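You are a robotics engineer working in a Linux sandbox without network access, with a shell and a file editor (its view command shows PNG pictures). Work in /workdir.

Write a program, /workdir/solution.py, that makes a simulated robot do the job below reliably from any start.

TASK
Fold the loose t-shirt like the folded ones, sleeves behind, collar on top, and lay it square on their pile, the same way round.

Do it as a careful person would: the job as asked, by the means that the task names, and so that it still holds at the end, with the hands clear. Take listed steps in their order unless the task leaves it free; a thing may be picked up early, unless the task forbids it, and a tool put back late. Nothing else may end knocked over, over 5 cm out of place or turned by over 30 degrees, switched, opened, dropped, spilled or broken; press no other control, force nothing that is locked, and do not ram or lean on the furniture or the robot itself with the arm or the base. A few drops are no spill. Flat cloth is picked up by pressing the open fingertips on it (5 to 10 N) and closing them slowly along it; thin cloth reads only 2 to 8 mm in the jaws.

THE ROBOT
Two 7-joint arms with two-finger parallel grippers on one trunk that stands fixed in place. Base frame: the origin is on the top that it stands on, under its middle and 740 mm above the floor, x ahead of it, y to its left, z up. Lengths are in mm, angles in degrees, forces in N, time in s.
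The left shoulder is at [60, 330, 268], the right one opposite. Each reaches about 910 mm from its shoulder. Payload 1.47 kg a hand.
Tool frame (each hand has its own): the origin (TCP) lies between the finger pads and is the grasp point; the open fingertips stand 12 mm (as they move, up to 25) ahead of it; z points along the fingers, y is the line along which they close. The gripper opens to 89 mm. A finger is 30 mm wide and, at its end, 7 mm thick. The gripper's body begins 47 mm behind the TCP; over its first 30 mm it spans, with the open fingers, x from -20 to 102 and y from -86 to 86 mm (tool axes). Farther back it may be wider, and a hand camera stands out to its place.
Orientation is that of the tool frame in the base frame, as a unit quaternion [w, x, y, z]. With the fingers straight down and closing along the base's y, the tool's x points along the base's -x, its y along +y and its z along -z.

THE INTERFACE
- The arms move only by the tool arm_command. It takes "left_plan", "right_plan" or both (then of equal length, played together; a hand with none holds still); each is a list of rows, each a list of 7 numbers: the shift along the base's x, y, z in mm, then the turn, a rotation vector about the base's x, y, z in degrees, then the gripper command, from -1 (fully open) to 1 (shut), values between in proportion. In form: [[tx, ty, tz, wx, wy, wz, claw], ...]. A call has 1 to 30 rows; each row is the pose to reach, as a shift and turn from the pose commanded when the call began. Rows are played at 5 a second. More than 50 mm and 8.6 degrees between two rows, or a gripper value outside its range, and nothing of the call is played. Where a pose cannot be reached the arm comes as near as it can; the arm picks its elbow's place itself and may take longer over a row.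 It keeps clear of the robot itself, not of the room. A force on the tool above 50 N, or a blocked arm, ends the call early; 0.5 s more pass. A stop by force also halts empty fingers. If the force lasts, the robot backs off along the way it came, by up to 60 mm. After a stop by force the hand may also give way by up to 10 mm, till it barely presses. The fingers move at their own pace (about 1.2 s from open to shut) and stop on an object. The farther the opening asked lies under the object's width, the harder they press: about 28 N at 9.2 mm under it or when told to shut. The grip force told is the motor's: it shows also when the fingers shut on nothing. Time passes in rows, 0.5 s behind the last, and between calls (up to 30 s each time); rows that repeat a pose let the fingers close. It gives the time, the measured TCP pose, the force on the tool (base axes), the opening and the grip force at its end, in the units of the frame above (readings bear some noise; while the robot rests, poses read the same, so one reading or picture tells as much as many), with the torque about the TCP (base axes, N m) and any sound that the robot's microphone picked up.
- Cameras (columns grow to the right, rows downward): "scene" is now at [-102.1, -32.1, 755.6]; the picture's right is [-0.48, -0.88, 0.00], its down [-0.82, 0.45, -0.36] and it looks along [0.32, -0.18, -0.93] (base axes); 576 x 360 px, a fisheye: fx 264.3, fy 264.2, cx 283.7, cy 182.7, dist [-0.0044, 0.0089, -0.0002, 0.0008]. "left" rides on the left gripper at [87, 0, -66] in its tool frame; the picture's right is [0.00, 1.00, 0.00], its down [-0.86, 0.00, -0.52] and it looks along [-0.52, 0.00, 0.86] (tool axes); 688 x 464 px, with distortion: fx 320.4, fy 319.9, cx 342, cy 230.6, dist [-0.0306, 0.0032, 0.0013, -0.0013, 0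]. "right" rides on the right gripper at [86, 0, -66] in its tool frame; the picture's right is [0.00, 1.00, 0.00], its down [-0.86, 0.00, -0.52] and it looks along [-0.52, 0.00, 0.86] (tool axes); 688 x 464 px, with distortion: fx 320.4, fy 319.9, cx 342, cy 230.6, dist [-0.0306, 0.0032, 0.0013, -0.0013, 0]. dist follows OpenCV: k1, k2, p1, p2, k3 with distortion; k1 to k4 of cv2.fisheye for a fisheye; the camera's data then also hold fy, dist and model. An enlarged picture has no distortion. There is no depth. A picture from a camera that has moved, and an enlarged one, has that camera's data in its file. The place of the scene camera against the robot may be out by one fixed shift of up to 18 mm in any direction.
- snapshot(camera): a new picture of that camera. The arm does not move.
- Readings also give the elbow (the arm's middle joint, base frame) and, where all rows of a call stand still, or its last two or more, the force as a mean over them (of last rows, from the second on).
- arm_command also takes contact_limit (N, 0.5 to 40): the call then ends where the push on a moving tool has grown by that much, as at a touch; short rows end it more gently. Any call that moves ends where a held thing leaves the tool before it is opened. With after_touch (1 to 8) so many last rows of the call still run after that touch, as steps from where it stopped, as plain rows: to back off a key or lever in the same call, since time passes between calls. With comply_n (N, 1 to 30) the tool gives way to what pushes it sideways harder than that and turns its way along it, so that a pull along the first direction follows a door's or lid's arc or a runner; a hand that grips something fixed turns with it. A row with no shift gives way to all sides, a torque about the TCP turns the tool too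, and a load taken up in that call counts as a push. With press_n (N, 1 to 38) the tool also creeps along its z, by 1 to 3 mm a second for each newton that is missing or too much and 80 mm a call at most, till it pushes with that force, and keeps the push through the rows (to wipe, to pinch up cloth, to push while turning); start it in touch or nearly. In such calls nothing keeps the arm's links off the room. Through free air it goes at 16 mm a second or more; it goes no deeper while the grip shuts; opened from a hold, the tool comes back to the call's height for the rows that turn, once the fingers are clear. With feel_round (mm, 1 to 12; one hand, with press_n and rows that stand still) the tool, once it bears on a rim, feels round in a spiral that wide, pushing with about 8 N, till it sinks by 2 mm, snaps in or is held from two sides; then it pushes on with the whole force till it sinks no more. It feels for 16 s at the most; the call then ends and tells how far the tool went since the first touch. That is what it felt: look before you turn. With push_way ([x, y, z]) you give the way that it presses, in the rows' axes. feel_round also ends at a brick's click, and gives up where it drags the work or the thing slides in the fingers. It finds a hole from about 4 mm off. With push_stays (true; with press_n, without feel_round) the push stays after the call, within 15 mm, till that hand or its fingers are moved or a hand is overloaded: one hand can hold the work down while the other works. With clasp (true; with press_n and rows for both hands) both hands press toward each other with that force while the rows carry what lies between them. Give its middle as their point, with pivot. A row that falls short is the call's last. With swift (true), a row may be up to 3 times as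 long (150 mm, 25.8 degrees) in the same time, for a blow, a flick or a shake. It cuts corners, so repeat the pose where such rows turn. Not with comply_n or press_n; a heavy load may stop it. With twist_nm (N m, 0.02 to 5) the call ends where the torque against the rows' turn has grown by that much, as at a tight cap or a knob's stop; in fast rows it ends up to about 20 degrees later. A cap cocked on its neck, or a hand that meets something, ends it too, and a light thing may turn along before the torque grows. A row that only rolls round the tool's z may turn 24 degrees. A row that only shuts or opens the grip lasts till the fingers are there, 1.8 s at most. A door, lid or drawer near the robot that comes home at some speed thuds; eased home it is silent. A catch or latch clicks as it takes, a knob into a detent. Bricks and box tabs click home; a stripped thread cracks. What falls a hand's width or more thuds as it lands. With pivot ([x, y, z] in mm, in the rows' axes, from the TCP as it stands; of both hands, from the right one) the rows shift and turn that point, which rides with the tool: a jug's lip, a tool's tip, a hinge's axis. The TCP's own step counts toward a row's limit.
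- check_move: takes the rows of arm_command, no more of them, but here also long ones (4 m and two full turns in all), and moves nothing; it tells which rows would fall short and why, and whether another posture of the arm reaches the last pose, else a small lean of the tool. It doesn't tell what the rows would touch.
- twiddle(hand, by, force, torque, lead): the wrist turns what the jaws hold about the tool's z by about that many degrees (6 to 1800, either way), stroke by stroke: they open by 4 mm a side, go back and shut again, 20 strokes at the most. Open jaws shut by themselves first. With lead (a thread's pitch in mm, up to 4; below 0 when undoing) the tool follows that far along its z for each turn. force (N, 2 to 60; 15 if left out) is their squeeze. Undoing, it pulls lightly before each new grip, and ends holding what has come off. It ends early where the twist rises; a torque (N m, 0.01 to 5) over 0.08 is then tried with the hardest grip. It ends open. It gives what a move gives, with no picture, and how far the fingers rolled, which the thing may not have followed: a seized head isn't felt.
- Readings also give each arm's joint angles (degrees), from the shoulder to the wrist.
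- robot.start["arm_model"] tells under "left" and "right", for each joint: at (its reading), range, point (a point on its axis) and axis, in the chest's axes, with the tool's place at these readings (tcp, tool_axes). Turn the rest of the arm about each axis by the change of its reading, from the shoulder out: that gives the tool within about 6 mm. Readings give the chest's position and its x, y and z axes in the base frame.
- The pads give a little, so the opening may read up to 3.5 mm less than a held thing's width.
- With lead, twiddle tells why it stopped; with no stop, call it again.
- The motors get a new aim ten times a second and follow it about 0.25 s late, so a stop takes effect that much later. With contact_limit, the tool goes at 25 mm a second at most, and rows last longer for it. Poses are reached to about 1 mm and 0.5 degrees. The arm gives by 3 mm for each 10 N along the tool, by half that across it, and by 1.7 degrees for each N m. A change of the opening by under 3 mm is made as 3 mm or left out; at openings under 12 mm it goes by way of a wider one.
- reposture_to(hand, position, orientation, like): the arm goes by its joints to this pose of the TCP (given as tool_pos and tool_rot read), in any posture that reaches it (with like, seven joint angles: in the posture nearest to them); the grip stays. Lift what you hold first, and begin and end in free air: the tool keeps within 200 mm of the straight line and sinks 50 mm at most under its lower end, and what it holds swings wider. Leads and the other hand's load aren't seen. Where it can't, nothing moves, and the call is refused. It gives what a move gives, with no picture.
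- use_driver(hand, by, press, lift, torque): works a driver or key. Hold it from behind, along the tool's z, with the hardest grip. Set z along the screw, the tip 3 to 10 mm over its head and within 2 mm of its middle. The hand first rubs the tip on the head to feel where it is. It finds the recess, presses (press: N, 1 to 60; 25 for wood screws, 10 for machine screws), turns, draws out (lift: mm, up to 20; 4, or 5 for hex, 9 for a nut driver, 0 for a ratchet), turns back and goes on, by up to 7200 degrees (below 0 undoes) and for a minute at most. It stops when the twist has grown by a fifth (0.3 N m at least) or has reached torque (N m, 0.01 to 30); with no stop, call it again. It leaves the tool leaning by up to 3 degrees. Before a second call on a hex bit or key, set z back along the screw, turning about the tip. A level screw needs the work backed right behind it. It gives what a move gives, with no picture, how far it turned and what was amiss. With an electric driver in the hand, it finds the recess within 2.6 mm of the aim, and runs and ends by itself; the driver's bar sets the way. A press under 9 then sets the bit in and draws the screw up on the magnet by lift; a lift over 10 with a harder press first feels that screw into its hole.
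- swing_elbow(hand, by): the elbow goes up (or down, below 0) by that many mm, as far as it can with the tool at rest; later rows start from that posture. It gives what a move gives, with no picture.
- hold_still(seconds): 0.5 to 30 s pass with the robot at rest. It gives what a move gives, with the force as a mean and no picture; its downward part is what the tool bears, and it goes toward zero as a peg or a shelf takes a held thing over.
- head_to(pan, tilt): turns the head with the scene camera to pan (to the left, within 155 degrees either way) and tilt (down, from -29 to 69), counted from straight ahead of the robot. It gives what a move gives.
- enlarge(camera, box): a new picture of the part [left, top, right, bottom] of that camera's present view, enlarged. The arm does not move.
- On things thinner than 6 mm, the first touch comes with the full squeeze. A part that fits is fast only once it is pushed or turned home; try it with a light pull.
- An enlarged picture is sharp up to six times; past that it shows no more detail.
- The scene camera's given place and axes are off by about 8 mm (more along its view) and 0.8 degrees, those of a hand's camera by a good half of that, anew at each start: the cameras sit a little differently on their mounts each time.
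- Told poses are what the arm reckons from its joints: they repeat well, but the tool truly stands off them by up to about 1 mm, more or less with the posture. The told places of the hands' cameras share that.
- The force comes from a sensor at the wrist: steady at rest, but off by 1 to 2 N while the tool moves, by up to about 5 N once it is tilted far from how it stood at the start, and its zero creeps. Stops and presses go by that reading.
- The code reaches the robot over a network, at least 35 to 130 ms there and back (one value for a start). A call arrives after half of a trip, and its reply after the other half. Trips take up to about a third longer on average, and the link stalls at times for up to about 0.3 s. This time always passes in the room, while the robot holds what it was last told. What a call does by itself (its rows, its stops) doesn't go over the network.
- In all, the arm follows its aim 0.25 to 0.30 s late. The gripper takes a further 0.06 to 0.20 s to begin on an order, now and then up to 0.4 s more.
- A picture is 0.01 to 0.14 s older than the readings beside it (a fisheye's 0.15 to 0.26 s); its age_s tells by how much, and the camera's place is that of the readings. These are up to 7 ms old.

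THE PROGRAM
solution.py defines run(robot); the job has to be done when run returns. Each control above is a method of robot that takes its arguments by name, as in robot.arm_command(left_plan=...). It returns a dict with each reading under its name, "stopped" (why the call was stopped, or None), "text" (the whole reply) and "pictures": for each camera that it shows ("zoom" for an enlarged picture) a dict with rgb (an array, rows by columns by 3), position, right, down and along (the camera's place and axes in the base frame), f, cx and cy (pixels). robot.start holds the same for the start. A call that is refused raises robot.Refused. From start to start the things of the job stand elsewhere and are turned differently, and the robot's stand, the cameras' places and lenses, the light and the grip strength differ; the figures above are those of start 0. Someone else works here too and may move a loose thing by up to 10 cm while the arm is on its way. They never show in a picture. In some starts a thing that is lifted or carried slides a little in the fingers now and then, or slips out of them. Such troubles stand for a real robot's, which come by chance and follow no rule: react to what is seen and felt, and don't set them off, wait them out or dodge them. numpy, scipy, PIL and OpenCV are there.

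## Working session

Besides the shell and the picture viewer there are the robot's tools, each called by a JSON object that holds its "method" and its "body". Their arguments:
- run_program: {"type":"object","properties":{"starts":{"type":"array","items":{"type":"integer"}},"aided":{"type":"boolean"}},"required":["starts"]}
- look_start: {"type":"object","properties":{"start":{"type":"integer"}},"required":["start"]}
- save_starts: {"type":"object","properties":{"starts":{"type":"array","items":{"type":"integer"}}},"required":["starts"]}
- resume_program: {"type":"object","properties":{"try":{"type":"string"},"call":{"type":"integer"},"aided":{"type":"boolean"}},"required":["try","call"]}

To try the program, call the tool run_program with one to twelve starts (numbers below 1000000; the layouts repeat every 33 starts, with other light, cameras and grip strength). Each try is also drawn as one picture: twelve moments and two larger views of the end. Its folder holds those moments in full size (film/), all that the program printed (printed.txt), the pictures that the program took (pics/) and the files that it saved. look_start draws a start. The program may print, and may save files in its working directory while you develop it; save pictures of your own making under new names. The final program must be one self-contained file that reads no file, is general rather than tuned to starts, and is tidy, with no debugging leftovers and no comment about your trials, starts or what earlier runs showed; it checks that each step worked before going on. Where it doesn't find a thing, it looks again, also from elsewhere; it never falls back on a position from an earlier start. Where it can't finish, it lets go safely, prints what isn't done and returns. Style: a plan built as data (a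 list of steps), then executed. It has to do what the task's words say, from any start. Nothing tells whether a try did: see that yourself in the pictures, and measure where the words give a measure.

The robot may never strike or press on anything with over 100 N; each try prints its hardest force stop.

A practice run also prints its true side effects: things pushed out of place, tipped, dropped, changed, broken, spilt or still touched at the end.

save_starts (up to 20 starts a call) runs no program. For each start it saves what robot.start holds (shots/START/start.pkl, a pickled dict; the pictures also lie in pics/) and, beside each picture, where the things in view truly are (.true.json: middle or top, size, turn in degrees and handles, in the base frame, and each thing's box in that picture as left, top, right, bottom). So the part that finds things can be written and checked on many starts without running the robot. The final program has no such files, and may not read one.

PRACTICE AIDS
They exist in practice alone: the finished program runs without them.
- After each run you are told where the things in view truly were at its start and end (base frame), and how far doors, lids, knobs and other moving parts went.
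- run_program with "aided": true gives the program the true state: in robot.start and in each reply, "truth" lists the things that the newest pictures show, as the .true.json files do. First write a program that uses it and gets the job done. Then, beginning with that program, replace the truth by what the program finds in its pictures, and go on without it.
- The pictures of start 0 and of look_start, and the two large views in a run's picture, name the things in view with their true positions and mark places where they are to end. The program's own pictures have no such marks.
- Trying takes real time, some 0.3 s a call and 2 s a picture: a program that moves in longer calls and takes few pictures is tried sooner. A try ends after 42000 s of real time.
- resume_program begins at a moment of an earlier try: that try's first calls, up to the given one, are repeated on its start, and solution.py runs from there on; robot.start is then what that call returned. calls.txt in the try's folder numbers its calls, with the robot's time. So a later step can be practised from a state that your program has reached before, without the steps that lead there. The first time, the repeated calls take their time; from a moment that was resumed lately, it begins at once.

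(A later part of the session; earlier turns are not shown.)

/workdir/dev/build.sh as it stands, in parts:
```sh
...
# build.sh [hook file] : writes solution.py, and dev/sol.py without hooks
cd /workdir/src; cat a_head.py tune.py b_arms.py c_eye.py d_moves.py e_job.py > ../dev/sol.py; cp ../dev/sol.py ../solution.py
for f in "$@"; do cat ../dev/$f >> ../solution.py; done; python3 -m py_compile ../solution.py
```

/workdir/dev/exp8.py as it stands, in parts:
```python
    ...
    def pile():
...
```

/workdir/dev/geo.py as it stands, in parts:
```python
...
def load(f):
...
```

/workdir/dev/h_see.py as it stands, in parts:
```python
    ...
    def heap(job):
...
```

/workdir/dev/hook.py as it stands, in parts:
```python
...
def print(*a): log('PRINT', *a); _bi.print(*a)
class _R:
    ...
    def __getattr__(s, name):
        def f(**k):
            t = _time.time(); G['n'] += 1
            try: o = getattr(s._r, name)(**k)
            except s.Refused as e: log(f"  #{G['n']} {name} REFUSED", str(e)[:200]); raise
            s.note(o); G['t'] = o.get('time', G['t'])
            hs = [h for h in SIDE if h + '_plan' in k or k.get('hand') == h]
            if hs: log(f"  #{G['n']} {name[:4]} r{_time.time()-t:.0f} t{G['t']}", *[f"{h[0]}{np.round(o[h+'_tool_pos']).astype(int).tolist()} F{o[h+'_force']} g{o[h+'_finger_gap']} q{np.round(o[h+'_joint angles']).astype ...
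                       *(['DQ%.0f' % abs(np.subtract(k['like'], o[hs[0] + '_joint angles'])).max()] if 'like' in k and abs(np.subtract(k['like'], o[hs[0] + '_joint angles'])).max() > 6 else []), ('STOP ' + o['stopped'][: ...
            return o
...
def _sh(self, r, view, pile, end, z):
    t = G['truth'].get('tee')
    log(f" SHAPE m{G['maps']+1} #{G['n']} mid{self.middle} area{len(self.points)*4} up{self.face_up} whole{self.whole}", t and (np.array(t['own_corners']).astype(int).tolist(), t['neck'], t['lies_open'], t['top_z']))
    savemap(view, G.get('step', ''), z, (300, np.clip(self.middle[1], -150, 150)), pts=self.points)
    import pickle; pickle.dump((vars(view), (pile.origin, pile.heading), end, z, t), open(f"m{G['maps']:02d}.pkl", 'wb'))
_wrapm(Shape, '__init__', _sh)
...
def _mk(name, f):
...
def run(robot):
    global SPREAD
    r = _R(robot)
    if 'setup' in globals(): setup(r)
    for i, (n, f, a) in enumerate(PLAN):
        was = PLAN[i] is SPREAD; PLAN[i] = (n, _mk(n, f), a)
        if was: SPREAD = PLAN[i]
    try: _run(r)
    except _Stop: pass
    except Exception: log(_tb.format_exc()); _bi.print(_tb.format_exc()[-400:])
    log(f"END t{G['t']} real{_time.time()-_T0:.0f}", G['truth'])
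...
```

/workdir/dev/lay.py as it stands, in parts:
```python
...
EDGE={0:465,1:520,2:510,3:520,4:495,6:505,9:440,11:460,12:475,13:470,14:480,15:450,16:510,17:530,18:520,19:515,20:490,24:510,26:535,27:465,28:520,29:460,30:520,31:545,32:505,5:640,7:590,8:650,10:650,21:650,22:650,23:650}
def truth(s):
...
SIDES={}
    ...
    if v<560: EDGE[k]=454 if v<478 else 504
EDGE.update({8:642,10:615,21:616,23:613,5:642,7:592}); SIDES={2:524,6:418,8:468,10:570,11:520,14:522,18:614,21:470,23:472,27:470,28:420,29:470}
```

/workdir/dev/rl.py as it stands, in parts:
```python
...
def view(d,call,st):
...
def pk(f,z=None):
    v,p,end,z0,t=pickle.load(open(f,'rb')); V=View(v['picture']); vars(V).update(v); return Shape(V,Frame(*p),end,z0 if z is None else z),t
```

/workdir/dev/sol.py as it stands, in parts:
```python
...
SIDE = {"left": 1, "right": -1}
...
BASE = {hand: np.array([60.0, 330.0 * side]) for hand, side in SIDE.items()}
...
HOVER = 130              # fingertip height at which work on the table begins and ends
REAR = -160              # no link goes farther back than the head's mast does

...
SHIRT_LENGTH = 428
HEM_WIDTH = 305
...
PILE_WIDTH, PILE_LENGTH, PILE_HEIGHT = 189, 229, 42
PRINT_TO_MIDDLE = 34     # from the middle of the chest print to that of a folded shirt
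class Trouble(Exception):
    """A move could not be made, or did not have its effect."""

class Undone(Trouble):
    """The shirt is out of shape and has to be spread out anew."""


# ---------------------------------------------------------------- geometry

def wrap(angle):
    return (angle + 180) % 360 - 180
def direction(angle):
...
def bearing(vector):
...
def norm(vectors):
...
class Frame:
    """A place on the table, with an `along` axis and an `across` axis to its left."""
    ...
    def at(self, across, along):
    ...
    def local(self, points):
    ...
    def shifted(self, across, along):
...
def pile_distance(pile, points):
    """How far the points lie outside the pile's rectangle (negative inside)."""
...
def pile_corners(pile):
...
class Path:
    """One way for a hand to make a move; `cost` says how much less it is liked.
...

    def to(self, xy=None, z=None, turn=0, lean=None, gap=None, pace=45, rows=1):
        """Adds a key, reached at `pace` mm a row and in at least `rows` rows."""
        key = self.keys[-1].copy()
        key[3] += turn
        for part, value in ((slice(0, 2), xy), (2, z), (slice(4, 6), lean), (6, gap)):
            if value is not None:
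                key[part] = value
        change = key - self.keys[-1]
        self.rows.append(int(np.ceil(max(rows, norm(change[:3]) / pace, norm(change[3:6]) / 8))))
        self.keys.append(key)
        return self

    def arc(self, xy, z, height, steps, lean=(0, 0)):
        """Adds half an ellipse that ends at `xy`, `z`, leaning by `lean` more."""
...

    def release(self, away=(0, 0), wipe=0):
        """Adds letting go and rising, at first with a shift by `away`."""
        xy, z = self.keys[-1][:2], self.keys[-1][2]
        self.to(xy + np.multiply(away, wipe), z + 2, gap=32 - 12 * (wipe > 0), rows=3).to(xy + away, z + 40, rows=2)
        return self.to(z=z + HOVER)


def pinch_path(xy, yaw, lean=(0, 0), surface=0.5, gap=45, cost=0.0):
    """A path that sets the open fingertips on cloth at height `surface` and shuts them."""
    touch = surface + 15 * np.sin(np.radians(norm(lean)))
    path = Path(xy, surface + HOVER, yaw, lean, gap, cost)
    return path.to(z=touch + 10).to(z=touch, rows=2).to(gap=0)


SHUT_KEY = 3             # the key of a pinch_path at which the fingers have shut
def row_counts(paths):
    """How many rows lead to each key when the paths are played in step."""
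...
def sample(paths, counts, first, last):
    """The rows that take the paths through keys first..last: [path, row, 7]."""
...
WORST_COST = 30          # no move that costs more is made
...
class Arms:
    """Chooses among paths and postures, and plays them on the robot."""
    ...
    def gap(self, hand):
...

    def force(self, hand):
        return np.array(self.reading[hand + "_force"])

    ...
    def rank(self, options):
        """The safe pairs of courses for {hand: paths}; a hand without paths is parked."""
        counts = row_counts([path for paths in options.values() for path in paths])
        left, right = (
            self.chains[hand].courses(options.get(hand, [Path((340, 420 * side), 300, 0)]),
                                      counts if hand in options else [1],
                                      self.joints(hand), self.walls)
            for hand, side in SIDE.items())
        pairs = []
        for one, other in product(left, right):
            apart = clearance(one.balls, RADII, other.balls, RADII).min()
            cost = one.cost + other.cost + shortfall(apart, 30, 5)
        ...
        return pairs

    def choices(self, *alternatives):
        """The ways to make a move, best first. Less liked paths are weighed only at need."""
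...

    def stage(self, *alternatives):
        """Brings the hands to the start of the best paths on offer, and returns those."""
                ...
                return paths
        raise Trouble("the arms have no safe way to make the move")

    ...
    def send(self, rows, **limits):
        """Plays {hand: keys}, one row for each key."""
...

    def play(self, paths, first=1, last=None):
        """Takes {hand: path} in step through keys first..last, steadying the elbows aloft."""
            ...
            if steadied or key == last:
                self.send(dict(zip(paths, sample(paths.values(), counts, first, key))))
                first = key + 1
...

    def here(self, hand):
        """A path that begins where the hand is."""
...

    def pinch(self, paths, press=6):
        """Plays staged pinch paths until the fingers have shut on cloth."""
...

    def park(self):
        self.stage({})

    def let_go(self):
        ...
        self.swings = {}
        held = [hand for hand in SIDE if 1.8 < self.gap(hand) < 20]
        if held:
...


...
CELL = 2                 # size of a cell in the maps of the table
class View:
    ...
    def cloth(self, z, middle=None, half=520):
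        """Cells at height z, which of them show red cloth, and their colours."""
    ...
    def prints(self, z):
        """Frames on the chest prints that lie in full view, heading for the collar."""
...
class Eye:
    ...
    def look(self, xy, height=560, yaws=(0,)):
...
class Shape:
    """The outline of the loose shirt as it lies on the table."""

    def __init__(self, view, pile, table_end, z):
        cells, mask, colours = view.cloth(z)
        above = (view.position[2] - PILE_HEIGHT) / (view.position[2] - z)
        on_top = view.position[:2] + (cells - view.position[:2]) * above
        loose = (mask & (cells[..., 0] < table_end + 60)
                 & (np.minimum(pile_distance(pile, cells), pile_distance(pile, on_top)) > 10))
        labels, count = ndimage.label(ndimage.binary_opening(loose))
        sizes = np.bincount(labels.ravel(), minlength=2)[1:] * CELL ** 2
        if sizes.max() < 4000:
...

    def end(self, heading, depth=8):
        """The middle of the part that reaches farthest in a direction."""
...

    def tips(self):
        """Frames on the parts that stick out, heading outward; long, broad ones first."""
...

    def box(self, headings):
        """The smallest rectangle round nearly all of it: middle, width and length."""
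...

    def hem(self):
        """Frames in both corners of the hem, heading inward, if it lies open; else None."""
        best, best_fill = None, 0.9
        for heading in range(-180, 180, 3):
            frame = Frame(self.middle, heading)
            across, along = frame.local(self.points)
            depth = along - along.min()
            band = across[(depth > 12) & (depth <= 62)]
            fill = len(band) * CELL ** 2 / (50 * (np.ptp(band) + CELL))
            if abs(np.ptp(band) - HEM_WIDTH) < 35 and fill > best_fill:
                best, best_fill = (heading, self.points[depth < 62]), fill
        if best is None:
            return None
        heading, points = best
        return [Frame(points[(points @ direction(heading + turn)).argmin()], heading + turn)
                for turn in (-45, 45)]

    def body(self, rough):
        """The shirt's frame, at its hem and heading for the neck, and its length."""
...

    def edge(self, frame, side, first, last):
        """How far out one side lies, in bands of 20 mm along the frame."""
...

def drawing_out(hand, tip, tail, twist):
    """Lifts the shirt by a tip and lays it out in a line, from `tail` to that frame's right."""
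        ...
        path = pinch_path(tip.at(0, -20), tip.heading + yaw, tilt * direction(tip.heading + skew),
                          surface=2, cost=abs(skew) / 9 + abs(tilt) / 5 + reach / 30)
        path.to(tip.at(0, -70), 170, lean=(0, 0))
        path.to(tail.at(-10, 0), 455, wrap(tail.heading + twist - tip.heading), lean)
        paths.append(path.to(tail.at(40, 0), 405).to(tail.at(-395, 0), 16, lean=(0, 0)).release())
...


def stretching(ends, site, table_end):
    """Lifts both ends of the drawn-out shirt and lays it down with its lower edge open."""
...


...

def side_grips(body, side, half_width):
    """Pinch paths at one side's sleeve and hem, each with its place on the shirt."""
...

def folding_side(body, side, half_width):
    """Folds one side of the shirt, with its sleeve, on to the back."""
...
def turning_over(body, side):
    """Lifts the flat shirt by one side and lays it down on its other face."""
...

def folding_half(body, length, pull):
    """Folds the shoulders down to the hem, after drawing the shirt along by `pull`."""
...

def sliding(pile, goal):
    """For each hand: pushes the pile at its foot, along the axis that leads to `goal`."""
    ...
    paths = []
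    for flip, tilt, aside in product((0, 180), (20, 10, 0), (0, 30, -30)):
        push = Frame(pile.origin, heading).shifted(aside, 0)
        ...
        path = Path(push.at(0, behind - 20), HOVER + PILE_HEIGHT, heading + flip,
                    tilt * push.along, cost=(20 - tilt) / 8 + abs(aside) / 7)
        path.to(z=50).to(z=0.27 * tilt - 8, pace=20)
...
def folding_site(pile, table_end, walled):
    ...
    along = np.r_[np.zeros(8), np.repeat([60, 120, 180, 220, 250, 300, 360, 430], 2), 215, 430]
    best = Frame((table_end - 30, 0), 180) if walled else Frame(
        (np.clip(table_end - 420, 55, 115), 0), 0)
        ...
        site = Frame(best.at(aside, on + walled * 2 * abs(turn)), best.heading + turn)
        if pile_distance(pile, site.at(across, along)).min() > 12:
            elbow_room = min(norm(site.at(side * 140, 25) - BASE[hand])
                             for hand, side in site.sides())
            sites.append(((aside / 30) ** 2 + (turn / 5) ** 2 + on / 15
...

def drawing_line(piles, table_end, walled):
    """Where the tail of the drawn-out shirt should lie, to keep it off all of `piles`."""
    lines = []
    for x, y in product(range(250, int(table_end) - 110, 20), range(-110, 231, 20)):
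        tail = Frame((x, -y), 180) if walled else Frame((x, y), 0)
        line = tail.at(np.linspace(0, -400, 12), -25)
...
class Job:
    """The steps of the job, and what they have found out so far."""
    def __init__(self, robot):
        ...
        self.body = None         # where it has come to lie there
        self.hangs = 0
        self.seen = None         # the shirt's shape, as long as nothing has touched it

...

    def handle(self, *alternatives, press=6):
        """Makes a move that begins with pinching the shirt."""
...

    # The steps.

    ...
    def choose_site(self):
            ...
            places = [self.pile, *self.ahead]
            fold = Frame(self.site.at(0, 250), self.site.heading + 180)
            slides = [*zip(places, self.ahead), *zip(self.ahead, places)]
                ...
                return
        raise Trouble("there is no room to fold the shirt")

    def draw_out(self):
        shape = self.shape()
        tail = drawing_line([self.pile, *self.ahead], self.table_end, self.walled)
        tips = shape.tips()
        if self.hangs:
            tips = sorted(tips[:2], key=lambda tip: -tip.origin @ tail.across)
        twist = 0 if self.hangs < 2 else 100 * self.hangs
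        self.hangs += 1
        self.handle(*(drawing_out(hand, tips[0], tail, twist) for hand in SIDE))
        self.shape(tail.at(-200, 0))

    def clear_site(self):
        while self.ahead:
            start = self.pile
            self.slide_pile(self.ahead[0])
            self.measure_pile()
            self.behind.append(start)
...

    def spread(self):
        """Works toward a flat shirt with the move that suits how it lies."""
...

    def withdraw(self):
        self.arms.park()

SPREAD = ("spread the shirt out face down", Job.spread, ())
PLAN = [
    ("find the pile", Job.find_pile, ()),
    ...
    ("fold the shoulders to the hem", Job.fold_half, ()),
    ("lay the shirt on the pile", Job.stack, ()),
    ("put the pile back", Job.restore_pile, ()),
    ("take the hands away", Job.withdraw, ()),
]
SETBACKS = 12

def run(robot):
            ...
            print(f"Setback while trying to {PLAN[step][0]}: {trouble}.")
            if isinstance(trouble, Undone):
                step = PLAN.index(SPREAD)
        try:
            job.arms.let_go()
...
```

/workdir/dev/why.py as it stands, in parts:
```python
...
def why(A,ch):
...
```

```bash
cd /workdir/src; cat > tune.py <<'E'
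TUNE=dict(sleeve=27,hem=10,grip=32,across=78,hgap=50,apart=3,land=30,hz=22,away=25,wipe=1,cacross=76,capart=1,cwipe=0,inset=14,gap=56,recline=20,slip=15,stop=18,drop=20,press=7,
          leans=((0,20),(0,0),(0,-20),(25,20),(45,20),(25,0),(45,0)),spinf=4,spingap=89,spinat=0)


E
python3 - <<'E'
def sub(fn,pairs):
    s=open(fn).read()
    for p in pairs:
        if len(p)==2:
            assert s.count(p[0])==1,(fn,p[0],s.count(p[0])); s=s.replace(*p)
        else:
            a=s.index(p[0]); b=s.index(p[1],a) if p[1] else len(s); s=s[:a]+p[2]+s[b:]
    open(fn,'w').write(s)
import inspect
open('../dev/sub.py','w').write('''def sub(fn,*pairs):
    fn='/workdir/'+fn; s=open(fn).read()
    for p in pairs:
        if len(p)==2:
            assert s.count(p[0])==1,(fn,p[0],s.count(p[0])); s=s.replace(*p)
        else:
            a=s.index(p[0]); b=s.index(p[1],a) if p[1] else len(s); s=s[:a]+p[2]+s[b:]
    open(fn,'w').write(s)
''')
sub('a_head.py',[('REAR = -160 ','REAR = -150 '),
('''class Undone(Trouble):''','''class NoWay(Trouble):
    """The arms have no safe way to make a move."""


class Undone(Trouble):'''),
('''    def release(self''','def pinch_path','''    def release(self, away=(0, 0), stroke=False):
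        """Adds letting go and rising with a shift by `away`, or stroking the cloth that way."""
        xy, z = self.keys[-1][:2], self.keys[-1][2]
        self.to(xy + away if stroke else xy, z + 2, gap=20 if stroke else 32, rows=3)
        return self.to(xy + away, z + 40, rows=2).to(z=z + HOVER)


''')])
sub('b_arms.py',[
('raise Trouble("the arms have no safe way','raise NoWay("the arms have no safe way'),
('def play(self, paths, first=1, last=None):','def play(self, paths, first=1, last=None, **limits):'),
('counts, first, key))))','counts, first, key))), **limits)'),
('    def pinch(self','    def park','''    def press(self, paths, force):
        """Plays staged paths until their fingertips bear on the cloth with `force`."""
        unloaded = {hand: self.force(hand)[2] for hand in paths}
        self.play(paths, last=SHUT_KEY - 1)
        for _ in range(24):
            excess = {hand: self.force(hand)[2] - unloaded[hand] - force for hand in paths}
            fixes = {hand: self.here(hand).to(z=self.aim[hand][2] + np.clip(over / 2, -2.5, 3))
                     for hand, over in excess.items() if not -0.35 <= over / force <= 0.6}
            if not fixes:
                break
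            self.play(fixes)
        for hand, path in paths.items():
            path.settle(self.aim[hand][2])

    def pinch(self, paths):
        """Plays staged pinch paths until the fingers have shut on cloth."""
        self.press(paths, TUNE["press"])
        self.play(paths, SHUT_KEY, SHUT_KEY)
        if not all(map(self.holds, paths)):
            raise Trouble("the fingers caught no cloth")

    def pull_taut(self, paths, key):
        """Moves the hands toward a key until the cloth is taut, and keeps that span after."""
        self.play(paths, key, key, contact_limit=4)
        if not all(map(self.holds, paths)):
            raise Trouble("the cloth slipped out of the fingers")
        for hand, path in paths.items():
            way = (path.keys[key] - path.keys[key - 1])[:2]
            shift = self.aim[hand][:2] - path.keys[key][:2] - 3 * way / norm(way)
            for later in path.keys[key:]:
                later[:2] += shift

    def put_back(self, paths):
        """Takes the hands back along their paths, from where they are to where they pinched."""
        counts = row_counts(paths.values())
        rows = sample(paths.values(), counts, SHUT_KEY + 1, len(counts) - 1)
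        aims = np.array([self.aim[hand] for hand in paths])
        reached = norm((rows - aims[:, None])[..., :3]).sum(0).argmin()
        if any(map(self.holds, paths)):
            self.send(dict(zip(paths, rows[:, reached::-1])))

'''),
('    def force(self','''    def holds(self, hand):
        return 1.8 < self.gap(hand) < 16

    def force(self'''),
('held = [hand for hand in SIDE if 1.8 < self.gap(hand) < 20]','held = list(filter(self.holds, SIDE))')])
sub('a_head.py',[('''    def release(self''','''    def settle(self, z):
        """Moves the keys at which the fingertips touch down to the height felt there."""
        planned = self.keys[SHUT_KEY][2]
        for key in self.keys:
            if key[2] == planned:
                key[2] = z

    def release(self'''),('pace=45, rows=1','pace=42, rows=1')])
sub('c_eye.py',[
('    def __init__(self, view, pile, table_end, z):','        labels, count = ndimage.label(ndimage.binary_opening','''    def __init__(self, view, pile, table_end, z):
        cells, mask, colours = view.cloth(z)
        loose = mask & (cells[..., 0] < table_end + 60)
        if pile is not None:
            above = (view.position[2] - PILE_HEIGHT) / (view.position[2] - z)
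            on_top = view.position[:2] + (cells - view.position[:2]) * above
            loose &= np.minimum(pile_distance(pile, cells), pile_distance(pile, on_top)) > 10
'''),
('"""The outline of the loose shirt as it lies on the table."""','"""The outline, at height z, of the largest piece of cloth apart from `pile`."""'),
('    def end(self','    def tips','''    def end(self, heading):
        """A frame on the part that reaches farthest in a direction."""
        reach = self.points @ direction(heading)
        return Frame(self.points[reach > reach.max() - 8].mean(0), heading)

'''),
('    def hem(self','    def body','''    def hem(self):
        """Frames in both corners of the hem, heading inward, if it lies open; else None."""
        best, best_fill = None, 0.9
        for heading in range(-180, 180, 3):
            across, along = Frame(self.middle, heading).local(self.points)
            depth = along - along.min()
            band, behind = across[abs(depth - 37) < 25], across[abs(depth - 95) < 15]
            fill = len(band) * CELL ** 2 / (50 * (np.ptp(band) + CELL))
            near = self.points[depth < 62]
            corners = [Frame(near[(near @ direction(heading + turn)).argmin()], heading + turn)
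                       for turn in (-45, 45)]
            if (fill > best_fill and len(behind) and np.ptp(behind) > HEM_WIDTH - 8
                    and abs(np.ptp(band) - HEM_WIDTH) < 35
                    and abs(norm(corners[0].origin - corners[1].origin) - HEM_WIDTH) < 27):
                best, best_fill = corners, fill
        return best

''')])
sub('d_moves.py',[
('def stretching','def side_grips','''TAUT_KEY = SHUT_KEY + 2  # the key of a stretching path toward which the cloth is pulled taut


def stretching(tips, site, table_end):
    """Hangs the shirt between two tips and lays it down with its lower edge open."""
    span = np.clip(norm(tips["left"].origin - tips["right"].origin) - 60, 210, 400)
    far = min(table_end - 45, 450) - site.origin[0]
    options = {hand: [] for hand in SIDE}
    for (hand, side), yaw, stoop in product(SIDE.items(), (0, 180, 35, -35), (0, 25)):
        tip, out = tips[hand], side * 235
        path = pinch_path(tip.at(0, -13), tip.heading + yaw, surface=2.5,
                          cost=stoop / 25 + 3 * (yaw % 180 > 0))
        path.to(site.at(side * span / 2, 380 - site.origin[0]), 355,
                wrap(site.heading + side * 90 - tip.heading))
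        path.to(site.at(out, 380 - site.origin[0]), pace=4.5)
        path.to(site.at(out, far - 240), 335, lean=-stoop * site.along)
        path.to(site.at(out, far - 20), 130, lean=(0, 0))
        options[hand].append(path.to(site.at(out, far), 25).release())
    return options


def laying_flat(corners, site, table_end, walled):
    """Lifts the shirt by the corners of its hem and draws it flat, collar trailing.

    Where there is no wall, it is drawn in over the table's edge.
    """
    turn = wrap(site.heading + 90 - bearing(corners["left"].origin - corners["right"].origin))
    end = (table_end - site.origin[0]) / site.along[0]
    if walled:
        way = [(end - 55, 435, 25), (end - 65, 395, 25), (355, 365, 10), (130, 125, -10)]
    else:
        way = [(end + 50, 395, 15), (end + 50, 175, 0), (end - 60, 55, 0)]
    options = {hand: [] for hand in SIDE}
    for (hand, side), yaw, tilt in product(SIDE.items(), (90, -90, 60, -60, 120, -120), (0, 15, -15)):
        corner = corners[hand]
        path = pinch_path(corner.at(0, 18), corner.heading + yaw,
                          tilt * direction(corner.heading + yaw),
                          cost=abs(tilt) / 5 + abs(abs(yaw) - 90) / 7)
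        path.to(site.at(side * 138, 260), 425, turn, (0, 0))
        for along, z, lean in way:
            path.to(site.at(side * 139, along), z, lean=lean * site.along)
        path.to(site.at(side * 140, 24), 15, lean=-22 * site.along)
        options[hand].append(path.release(10 * site.along))
    return options


'''),
('def folding_half','def sliding','''def folding_half(body, length, pull, cost):
    """Folds the shoulders down to the hem, after drawing the shirt along by `pull`."""
    grip = length - TUNE["grip"]
    options = {hand: [] for hand in SIDE}
    for (hand, side), skew, stoop in product(SIDE.items(), (0, 15), (0, 15)):
        outward = body.heading + side * (90 - skew)
        path = pinch_path(body.at(side * TUNE["across"], grip), outward, -4 * direction(outward),
                          surface=1, gap=TUNE["hgap"], cost=cost + skew / 8 + stoop / 5)
        out = side * (TUNE["across"] + TUNE["apart"])
        path.to(body.at(out, grip + pull), 25, pace=25)
        path.arc(body.at(out, pull + TUNE["land"]), TUNE["hz"], 130, 12, -stoop * body.along)
        options[hand].append(path.release(-TUNE["away"] * body.along, TUNE["wipe"]))
    return options


def spinning(packet, goal):
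    """For each hand: sets the spread fingertips on the packet and turns it to `goal`."""
    paths = []
    for yaw, laps in product((0, 180, 90, -90), (0, 1)):
        touch = 8 - 13 * (TUNE["spingap"] > 80)
        path = Path(packet.at(0, TUNE["spinat"]), HOVER, packet.heading + yaw, gap=TUNE["spingap"],
                    cost=2 * (yaw % 180 > 0))
        path.to(z=touch + 10).to(z=touch, rows=2)
        turn = (goal.heading - packet.heading) % 360 - 360 * laps
        for share in np.arange(1, 13) / 12:
            place = Frame(packet.origin + share * (goal.origin - packet.origin),
                          packet.heading + share * turn)
            path.to(place.at(0, TUNE["spinat"]), turn=turn / 12)
        paths.append(path.to(z=HOVER))
    return [{hand: paths} for hand in SIDE]


def carrying(fold, surface, target, top, stoop, recline):
    """Hangs the packet from the ends of its folded edge and lays it down, collar first.

    `fold` and `target` lie in the middle of that edge, at heights `surface` and `top`,
    and head for the collar. The fingers point that way by `stoop` as the packet touches
    down, and by `recline` at the end.
    """
    turn, high = wrap(target.heading - fold.heading), PILE_HEIGHT + 255
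    lifted, entry = fold.shifted(0, 60), target.shifted(0, PILE_LENGTH + TUNE["slip"])
    over = max(target, entry, key=lambda place: place.origin[0])
    way = [(lifted, surface + 170, 0), (lifted, high, 0)]
    way += [(Frame(lifted.origin + share * (over.origin - lifted.origin),
                   fold.heading + share * turn), high, 0) for share in (1 / 3, 2 / 3, 1)]
    way += [(entry, top + 245, stoop), (entry, top + 215, stoop),
            (target.shifted(0, PILE_LENGTH - 60), top + 175, stoop),
            (target.shifted(0, TUNE["stop"]), top + TUNE["drop"], recline)]
    options = {hand: [] for hand in SIDE}
    for (hand, side), tilt in product(fold.sides(), (4, 15, -8, 25)):
        path = pinch_path(fold.at(side * TUNE["cacross"], TUNE["inset"]), fold.heading + side * 90,
                          -side * tilt * fold.across, surface + 4, gap=TUNE["gap"],
                          cost=abs(tilt - 4) / 8 + stoop / 60 + abs(TUNE["recline"] - recline) / 25)
        heading = fold.heading
        for place, z, lean in way:
            path.to(place.at(side * (TUNE["cacross"] + TUNE["capart"]), 0), z, wrap(place.heading - heading),
                    lean * place.along - side * tilt * place.across, pace=25)
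            heading = place.heading
        options[hand].append(path.release(-max(recline, 15) * target.along, TUNE["cwipe"]))
    return options


def carries(fold, surface, goal, top):
    """All ways to carry the packet so that its middle comes to lie on `goal`."""
    target = goal.shifted(0, -PILE_LENGTH / 2)
    return [carrying(fold, surface, target, top, *leans) for leans in TUNE["leans"]]


'''),
('product((0, 180), (20, 10, 0), (0, 30, -30))','product((0, 180), (28, 20, 10, 0), (0, 30, -30))'),
('cost=(20 - tilt) / 8','cost=(28 - tilt) / 9'),
('    best = Frame((table_end - 30','        if pile_distance','''    best = Frame((np.clip(table_end - (510 if walled else 420), 55, 115), 0), 0)
    sites = [(np.inf, None)]
    for on, aside, turn in product((0, 20), range(-60, 61, 15), (0, -5, 5)):
        site = Frame(best.at(aside, on), turn)
'''),
('for hand, side in site.sides())','for hand, side in SIDE.items())'),
('def drawing_line(piles, table_end, walled)','def drawing_line(piles, table_end)'),
('Frame((x, -y), 180) if walled else Frame((x, y), 0)','Frame((x, y), 0)'),
('int(table_end) - 110','int(table_end) - 125'),
])
sub('e_job.py',[
('    def handle(self','    # The steps.','''    def handle(self, *alternatives, taut=False):
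        """Pinches the shirt and makes a move with it. If it slips, it is laid back."""
        self.seen = None
        paths = self.arms.stage(*alternatives)
        self.arms.pinch(paths)
        try:
            if taut:
                self.arms.play(paths, SHUT_KEY + 1, TAUT_KEY - 1)
                self.arms.pull_taut(paths, TAUT_KEY)
            self.arms.play(paths, (TAUT_KEY if taut else SHUT_KEY) + 1)
        except Trouble:
            self.arms.put_back(paths)
            raise

    def look_at_pile(self):
        outward = bearing(self.pile.origin - BASE[self.eye.hand])
        return self.eye.look(self.pile.origin, 440, outward + np.array([0, 60, -60, 120, -120]))

    def measure_pile(self):
        piles = self.look_at_pile().piles()
        piles = [pile for pile in piles if norm(pile.origin - self.pile.origin) < 130]
        if not piles:
            raise Trouble("the pile is not to be seen")
        self.pile = piles[0]

    def measure_full_pile(self):
        outline = Shape(self.look_at_pile(), None, self.table_end, PILE_HEIGHT + 6)
        self.pile, _, _ = outline.box(self.pile.heading + np.arange(-30, 31))

    def slide_pile(self, goal):
        self.arms.play(self.arms.stage(*sliding(self.pile, goal)))
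        self.pile = goal

'''),
('            fold = Frame(self.site.at(0, 250)','        raise Trouble("there is no room','''            hem = {hand: Frame(self.site.at(side * HEM_WIDTH / 2, 130), -side * 45)
                   for hand, side in SIDE.items()}
            fold = self.packet_place().shifted(0, -PILE_LENGTH / 2)
            moves = [sliding(*slide) for slide in (*zip(places, self.ahead), *zip(self.ahead, places))]
            moves += [[laying_flat(hem, self.site, self.table_end, self.walled)],
                      carries(fold, 0, places[-1], PILE_HEIGHT)]
            if all(self.arms.can(*move) for move in moves):
                return
'''),
('    def draw_out(self','    def clear_site','''    def draw_out(self):
        self.draw(self.shape().tips(), 2)

    def draw(self, tips, surface):
        """Lays the shirt out in a line, by the first of the tips that can be reached."""
        tail = drawing_line([self.pile, *self.ahead], self.table_end)
        for tip in tips:
            try:
                self.handle(*(drawing_out(hand, tip, surface, tail) for hand in SIDE))
            except NoWay:
                continue
            self.shape(tail.at(-200, 0))
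            return
        raise NoWay("the shirt is out of reach")

'''),
('    def spread(self','    def withdraw','''    def lies_flat(self, shape, allowance):
        self.body, length = shape.body(self.site)
        wanted = min(SHIRT_LENGTH - 6, self.table_end + 15 - self.body.origin[0]) - allowance
        sides = [shape.edge(self.body, side, 40, 340).min() for side in (1, -1)]
        return length > wanted and min(sides) > 135

    def next_tips(self, shape, hem, stretches):
        """The two parts that are the likeliest to be the sleeves; None on a close heap."""
        if hem:
            return [shape.end(hem[0].heading + 45 + turn) for turn in (90, -90)]
        if stretches:
            lowest = shape.end(self.site.heading + 180)
            ends = sorted((shape.end(self.site.heading + turn) for turn in (90, -90)),
                          key=lambda end: -norm(end.origin - lowest.origin))
            return [lowest, ends[stretches % 4 == 0]]
        line, width, length = shape.box(range(45, 136, 5))
        if max(width, length) < 330:
            return None
        return [shape.end(line.heading + 90 * (width > length) + turn) for turn in (0, 180)]

    def spread(self):
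        """Works toward a flat shirt with the move that suits how it lies."""
        laid, stretches = False, 0
        for moves in range(20):
            shape = self.shape()
            hem = shape.hem()
            flat = hem and laid and self.lies_flat(shape, moves)
            tips = self.next_tips(shape, hem, stretches)
            if flat and not shape.face_up:
                return
            try:
                if flat:
                    self.handle(turning_over(self.body, 1), turning_over(self.body, -1))
                    laid, stretches = False, 0
                elif hem and not laid:
                    self.handle(*(laying_flat(corners, self.site, self.table_end, self.walled)
                                  for corners in shared_out(hem)))
                    laid, stretches = True, 0
                elif tips:
                    self.handle(*(stretching(pair, self.site, self.table_end)
                                  for pair in shared_out(tips)), taut=True)
                    laid, stretches = False, stretches + 1
                else:
                    raise NoWay("the heap is too close for two hands")
            except NoWay:
                self.draw(shape.tips(), 2)
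                laid, stretches = False, 0
        raise Undone("the shirt will not lie flat")

    def fold_side(self, side):
        shape = self.shape()
        left_edge = HEM_WIDTH / 2 + 5 if side > 0 else PILE_WIDTH / 2 + 2
        self.body = self.body.shifted(shape.edge(self.body, 1, 40, 200).mean() - left_edge, 0)
        half_width = shape.edge(self.body, side, 40, 60).mean()
        if abs(half_width - HEM_WIDTH / 2) > 30 or side > 0 and not shape.hem():
            raise Undone("the shirt no longer lies flat")
        self.handle(folding_side(self.body, side, half_width))
        if abs(self.shape(z=12).edge(self.body, side, 30, 370) - PILE_WIDTH / 2).max() > 25:
            raise Undone("the side is not folded straight")

    def fold_half(self):
        shape = self.shape(z=12)
        if not shape.face_up:
            body, length = shape.body(self.body)
            if length < SHIRT_LENGTH - 35:
                raise Undone("the folded sides no longer lie flat")
            wanted = min(self.table_end - 60, 400) - body.at(0, length / 2 - 10)[0]
            self.handle(*(folding_half(body, length, pull, cost)
                          for cost, pull in enumerate(np.linspace(max(wanted, 10), 10, 4))))
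        self.packet()

    def packet(self):
        """Checks the folded shirt on the table; gives its middle and its folded edge."""
        shape = self.shape(z=15)
        for mark in shape.view.prints(20):
            middle, width, length = shape.box(mark.heading + np.arange(-30, 31))
            across, along = middle.local(mark.origin)
            if (max(abs(width - PILE_WIDTH), abs(length - PILE_LENGTH)) < 26 and abs(across) < 20
                    and abs(along + PRINT_TO_MIDDLE) < 30
                    and abs(wrap(mark.heading - middle.heading)) < 15):
                self.print_to_fold = along + length / 2
                return middle, middle.shifted(0, -length / 2)
        raise Undone("the folded shirt does not match the pile")

    def packet_place(self):
        """Where the packet is best carried from; it then heads about as the pile does."""
        if self.walled:
            return Frame((self.table_end - 175, self.site.origin[1]), 0)
        return Frame((min(self.table_end - 175, 285), self.site.origin[1]), 180)

    def turn_round(self):
        for _ in range(3):
            middle, _ = self.packet()
            if abs(wrap(middle.heading - self.packet_place().heading)) < 20:
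                return
            self.seen = None
            paths = self.arms.stage(*spinning(middle, self.packet_place()))
            self.arms.press(paths, TUNE["spinf"])
            self.arms.play(paths, SHUT_KEY)
        raise Trouble("the folded shirt does not turn")

    def stack(self):
        _, fold = self.packet()
        self.measure_pile()
        self.handle(*carries(fold, 0, self.pile, PILE_HEIGHT))

    def inspect(self):
        """Checks the shirt on the pile, and takes it down again unless it lies square."""
        outline = Shape(self.look_at_pile(), None, self.table_end, PILE_HEIGHT + 6)
        overhang = pile_distance(self.pile, outline.points).max()
        for mark in outline.view.prints(PILE_HEIGHT + 18):
            fold = mark.shifted(0, -self.print_to_fold)
            offset = self.pile.local(fold.at(0, PILE_LENGTH / 2))
            skew = wrap(mark.heading - self.pile.heading)
            self.note = overhang, offset, skew
            if overhang < 25 and np.abs(offset).max() < 22 and abs(skew) < 12:
                return
            if overhang < 110:
                self.handle(*carries(fold, PILE_HEIGHT, self.packet_place(), 0))
                raise Askew("the shirt did not lie square on the pile")
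        self.draw([Frame(self.pile.origin, heading) for heading in (0, 90, -90)], PILE_HEIGHT + 8)
        raise Undone("the shirt came unfolded on the pile")

    def restore_pile(self):
        for _ in range(6):
            if not self.behind:
                return
            self.slide_pile(self.behind[-1])
            self.measure_full_pile()
            if norm(self.pile.origin - self.behind[-1].origin) < (40 if self.behind[1:] else 25):
                self.behind.pop()
        raise Trouble("the pile is not back in its place")

'''),
('        self.hangs = 0\n','        self.print_to_fold = None\n'),
('PLAN = [','SETBACKS =','''STACK = ("lay the shirt on the pile", Job.stack, ())
PLAN = [
    ("find the pile", Job.find_pile, ()),
    ("measure the table and the pile", Job.survey, ()),
    ("choose where to fold", Job.choose_site, ()),
    ("draw the heap out", Job.draw_out, ()),
    ("make room to fold", Job.clear_site, ()),
    SPREAD,
    ("fold the left side in", Job.fold_side, (1,)),
    ("fold the right side in", Job.fold_side, (-1,)),
    ("fold the shoulders to the hem", Job.fold_half, ()),
    ("turn the shirt the pile's way round", Job.turn_round, ()),
    STACK,
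    ("check that it lies square", Job.inspect, ()),
    ("put the pile back", Job.restore_pile, ()),
    ("take the hands away", Job.withdraw, ()),
]
'''),])
sub('e_job.py',[('SPREAD = (','PLAN = [',''),('    SPREAD,\n','    ("spread the shirt out face down", Job.spread, ()),\n'),('    STACK,\n','    ("lay the shirt on the pile", Job.stack, ()),\n'),
('SETBACKS = 12','RESUME_AT = {Undone: Job.spread, Askew: Job.stack}\nSETBACKS = 12'),
('''            if isinstance(trouble, Undone):
                step = PLAN.index(SPREAD)
''','''            if type(trouble) in RESUME_AT:
                step = [action for _, action, _ in PLAN].index(RESUME_AT[type(trouble)])
''')])
sub('a_head.py',[('''

# ---------------------------------------------------------------- geometry''','''

class Askew(Trouble):
    """The folded shirt has been taken off the pile again and has to be laid on it anew."""


# ---------------------------------------------------------------- geometry''')])
sub('b_arms.py',[('    def stage(self','''    def can(self, *alternatives):
        """Whether a move can be made with some room to spare."""
        return any(cost < 0.7 * WORST_COST for cost, _, _ in self.choices(*alternatives))

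    def stage(self''')])
sub('d_moves.py',[('def drawing_out(hand, tip, tail, twist)','def drawing_out(hand, tip, surface, tail)'),('surface=2, cost=abs(skew)','surface, cost=abs(skew)'),('tail.heading + twist - tip','tail.heading - tip'),('tip.at(0, -70), 170','tip.at(0, -70), surface + 170')])
sub('../dev/hook.py',[('    global SPREAD\n',''),('        was = PLAN[i]','    try: _run','''        PLAN[i] = (n, _mk(n, f), a)
        RESUME_AT.update({k: PLAN[i][1] for k, v in RESUME_AT.items() if v is f})
'''),("            t = _time.time(); G['n'] += 1\n","            t = _time.time(); G['n'] += 1\n            if name == 'reposture_to' and t - _T0 > G.get('limit', 4200): raise _Stop\n"),
("(pile.origin, pile.heading), end","pile and (pile.origin, pile.heading), end")])
sub('../dev/rl.py',[('Frame(*p),end','p and Frame(*p),end')])
E
cat > ../dev/mock.py <<'E'
import sys,pickle,time,os
from sol import *; import sol
from lay import *
from why import why
V=float(os.environ.get('V',1e9))
np.set_printoptions(precision=0,suppress=True,linewidth=200)
class Mock:
    class Refused(Exception): pass
    def __init__(s,st): s.start=pickle.load(open(f'/workdir/shots/{st}/start.pkl','rb'))
def best(A,*alts):
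    r=A.choices(*alts); return r[0] if r else (np.inf,{},[])
def park(A):
    for h,c in best(A,{})[1].items(): A.reading[h+'_joint angles']=np.degrees(c.start)
P=lambda f:'(%.0f,%.0f)'%tuple(f.origin)
def test(st,only=None):
    T=truth(st); J=Job(Mock(st)); A=J.arms; pile=J.pile=Frame(T['top']['centre'][:2],T['top']['yaw']+90); walled=J.walled=pile.along[0]>0; end=J.table_end=EDGE[st]
    if walled: A.walls=(-np.inf,end-10)
    class Vw:
        def table_edge(s,*a): return SIDES.get(st,max(480,abs(pile_corners(pile)[:,1]).max()+10)),0
    J.eye.look=lambda *a:Vw(); park(A); t0=time.time()
    try: J.choose_site()
    except Trouble as e: print(st,P(pile),e,f'{time.time()-t0:.0f}s'); return
    site,stops=J.site,J.ahead
    out=[f"{st:2d} {P(pile)}{pile.heading%360:.0f}>{''.join(map(P,stops))} site{P(site)}{site.heading:.0f} {time.time()-t0:.0f}s"]
    def rec(n,*alts):
        if only and n not in only: return
        c,ch,w=best(A,*alts); x=''
        if c>30 and V<1e9:
            sol.WORST_COST=1000; c,ch,w=best(A,*alts); sol.WORST_COST=30
        for h in w: x+=h[0]*(len(w)==1)+(f'/{ch[h].path.cost:.1f}' if ch[h].path.cost>1 else '')+'s'*int(np.isfinite(ch[h].swing))
        if c>6: out.append(f'{n}:{c:.0f}{x}'+('!!!' if c>30 else ''))
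        if c>V and ch: out.append('\n'+why(A,ch)+'\n')
    c=np.array(T['tee']['centre'][:2]); a=np.array(T['tee']['own_corners'][3][:2]); tip=Frame(a,bearing(a-c)).shifted(0,30)
    tail=drawing_line([pile,*stops],end); out.append(f'tail{P(tail)}')
    rec('draw',*(drawing_out(h,tip,2,tail) for h in SIDE))
    Q=[pile,*stops]
    for a,b in list(zip(Q,Q[1:]))+list(zip(Q[::-1],Q[::-1][1:])): rec('push',*sliding(a,b))
    rec('str',stretching({'left':Frame(tail.at(0,-80),100),'right':Frame(tail.at(-410,0),-80)},site,end))
    rec('lay',laying_flat({h:Frame((min(end-45,450)-230,site.origin[1]+s*152),-s*45) for h,s in SIDE.items()},site,end,walled))
    for s in(1,-1): rec('side',folding_side(site,s,152))
    rec('half',*(folding_half(site,436,p,c) for c,p in enumerate(np.linspace(min(end-60,400)-site.origin[0]-208,10,4)))); rec('turn',turning_over(site,1),turning_over(site,-1))
    if walled: rec('spin',*spinning(Frame(site.at(0,120),180),J.packet_place()))
    rec('carry',*carries(J.packet_place().shifted(0,-114),0,Q[-1],42))
    print(*out,flush=True)
if __name__=='__main__':
    only=[a for a in sys.argv[1:] if not a.isdigit()]
    for st in [int(a) for a in sys.argv[1:] if a.isdigit()] or sorted(EDGE): test(st,only)
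E
cd ../dev; python3 - <<'E'
from sub import sub
sub('src/d_moves.py',('def drawing_out','''def shared_out(pair):
    """The ways in which the hands can share two frames without crossing."""
    return [dict(zip(SIDE, (one, other))) for one, other in (pair, pair[::-1])
            if one.origin[1] > other.origin[1] - 60]


def drawing_out'''))
E
sed -i 's/EDGE.update({8/EDGE.update({22:615,8/' lay.py; grep -h "EDGE 0" ../runs/017_start22/log.txt|tail -1; timeout 570 bash all.sh 2>&1 | cut -c1-200
```

```text
 EDGE 0 (np.float64(616.0), np.True_)
 0 (274,341)193> site(55,0)0 12s tail(310,110) lay:8 carry:11/1.6/4.2
 1 (321,390)170> site(84,0)0 8s tail(370,150) lay:7/3.0/3.0
 2 (253,151)191>(381,176)(352,323) site(84,-15)0 9s tail(370,-70) lay:8 carry:9/2.7/3.8
 3 (198,157)189>(356,182)(333,330) site(84,-15)0 8s tail(370,-50) carry:8/2.7/3.8
 4 (279,409)175> site(84,0)0 7s tail(370,150) carry:8/3.4
 5 (275,-282)357>(269,-392) site(115,0)0 16s tail(510,150) carry:9/4.2/1.6
 6 (190,120)180>(350,120)(350,330) site(84,-15)0 10s tail(370,-110) lay:8
 7 (106,-542)359>(296,-545)(299,-375) site(82,0)0 7s tail(370,230) half:10/3.0/4.9 carry:9/3.4
 8 (221,-165)2>(321,-162)(328,-351) site(115,0)0 9s tail(510,230) carry:8/3.4
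 9 (166,545)157>(313,482)(286,418) site(55,0)0 13s tail(310,190) draw:9l/5.6 str:10 lay:14 carry:9/2.1
10 (285,-226)23>(351,-382) site(105,0)0 12s tail(470,230) half:7/3.0/3.0 carry:9/3.0s/1.6
11 (271,268)193>(242,395) site(55,0)0 15s tail(310,30) draw:19r/7.4 str:23 lay:14 carry:18/3.0/4.2
12 (167,511)171>(325,486)(311,397) site(55,0)0 9s tail(310,190) str:10 lay:14
13 (185,550)160>(307,506)(283,440) site(55,0)0 14s tail(310,190) str:10 lay:14 carry:13/3.4
14 (259,145)176>(276,394) site(84,0)0 10s tail(370,-90) lay:9/3.0/3.0 carry:9/3.4
15 (169,523)198>(207,535)(266,355) site(55,0)0 28s tail(310,130) push:17l/5.2 str:10 lay:14 carry:15/1.6/4.2
16 (321,382)184> site(84,0)0 12s tail(370,150) carry:8/1.6/4.2
17 (318,222)161>(367,364) site(84,0)0 8s tail(370,-30)
18 (275,258)152>(336,373) site(84,0)0 13s tail(370,-10) lay:7/3.0/3.0 carry:9/2.1
19 (252,482)175>(322,476)(314,386) site(84,0)0 8s tail(370,150)
20 (212,513)167>(339,484)(318,396) site(84,0)0 9s tail(370,150) lay:10/3.0/3.0 carry:7/2.1
21 (217,-117)27>(330,-340) site(106,15)5 13s tail(490,230) push:8r/3.1 half:7/3.0/3.0 carry:11/1.6s/1.6
22 (273,-402)347>(284,-353) site(105,0)0 36s tail(450,230) half:9/3.0/3.0 carry:8/4.2/1.6
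23 (219,-143)16>(266,-306) site(103,0)5 65s tail(470,230) half:7/3.0/3.0 carry:17/4.2/1.6
24 (300,341)158> site(84,-15)0 8s tail(370,90) lay:8 carry:7
26 (295,279)179>(297,389) site(84,0)0 8s tail(370,50)
27 (266,210)200>(304,224)(280,289) site(55,-15)-5 49s tail(310,-30) draw:13rs str:inf!!! lay:13/3.0 side:7/4.0 carry:15/3.0/2.9
28 (233,68)165>(301,50)(370,311) site(84,-15)-5 11s tail(330,-110) draw:15r/3.0 str:7 lay:8
29 (216,169)188>(315,183)(289,371) site(55,0)0 13s tail(310,-50) draw:20r/3.0s str:14s lay:14 carry:7/1.6/4.2
30 (281,512) there is no room to fold the shirt 0s
31 (237,141)171>(277,135)(312,362) site(84,0)0 9s tail(370,-110) lay:7/3.0/3.0
32 (265,154)160>(337,351) site(84,-15)0 8s tail(370,-110) lay:8 carry:7/2.1
```

```bash
cd /workdir/dev; cat > dbg.py <<'E'
from mock import *
def row(w,h,xs,ys):
  A=Arms(Mock(0))
  if w: A.walls=(-np.inf,605)
  park(A); fold=Frame((330,0),0) if w else Frame((395,0),180); sg=-1 if w else 1
  for x in xs:
    o=[]
    for y in ys:
      pile=Frame((x,sg*y),fold.heading+h); c,ch,_=best(A,*carries(fold,0,pile,42))
      sp=[norm(pile.at(s*76,a)-BASE[k]) for k,s in pile.sides() for a in(-114,114)]
      o.append(f"{y}:{c:3.0f}[{min(sp):.0f},{max(sp):.0f}]")
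    print('wall' if w else 'room',h,x,*o,flush=True)
if sys.argv[1]=='0': row(0,34,(270,300,340),(260,300,340,380)); row(0,20,(260,290,320),(280,320,360,400))
else: row(1,16,(250,290,330),(280,340,400)); row(1,-13,(250,290,330),(320,360,400)); row(0,-23,(250,290,330),(400,450,500))
E
export OMP_NUM_THREADS=1; python3 dbg.py 0 > m1.txt & python3 dbg.py 1 >m2.txt; wait; cat m1.txt m2.txt; grep -h "EDGE -\?90" ../runs/01[67]_start{30,9,19,7,22}/log.txt
```

```text
room 34 270 260:inf[102,685] 300:inf[79,720] 340:inf[74,755] 380:inf[88,791]
room 34 300 260: 22[125,701] 300:inf[107,735] 340:inf[103,769] 380:inf[114,805]
room 34 340 260:inf[160,723] 300:inf[146,756] 340:inf[143,790] 380:inf[151,824]
room 20 260 280:inf[69,667] 320:inf[71,702] 360: 22[91,737] 400:inf[122,773]
room 20 290 280:  8[98,682] 320: 10[99,716] 360:inf[115,751] 400:inf[141,786]
room 20 320 280:  7[128,699] 320: 25[129,732] 360:inf[141,766] 400:inf[163,801]
wall 16 250 280: 12[115,577] 340:inf[153,631] 400:inf[202,691]
wall 16 290 280:  6[151,598] 340: 14[182,649] 400: 30[225,702]
wall 16 330 280:  5[189,620] 340: 10[214,670] 400: 11[252,721]
wall -13 250 320:inf[73,681] 360:  9[100,716] 400:inf[134,752]
wall -13 290 320:  8[109,700] 360: 15[129,735] 400:inf[156,770]
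wall -13 330 320: 10[147,721] 360:inf[162,755] 400:inf[185,789]
room -23 250 400:inf[217,707] 450:inf[261,757] 500:inf[307,806]
room -23 290 400:  8[241,711] 450: 19[281,761] 500:inf[324,810]
room -23 330 400:  9[268,717] 450: 10[305,767] 500:inf[345,816]
 EDGE 90 (np.float64(722.0), np.False_)
 EDGE 90 (np.float64(408.00000000000006), np.True_)
 EDGE 90 (np.float64(722.0), np.False_)
 EDGE -90 (np.float64(514.0), np.True_)
 EDGE -90 (np.float64(672.0), np.False_)
 EDGE -90 (np.float64(672.0), np.False_)
```

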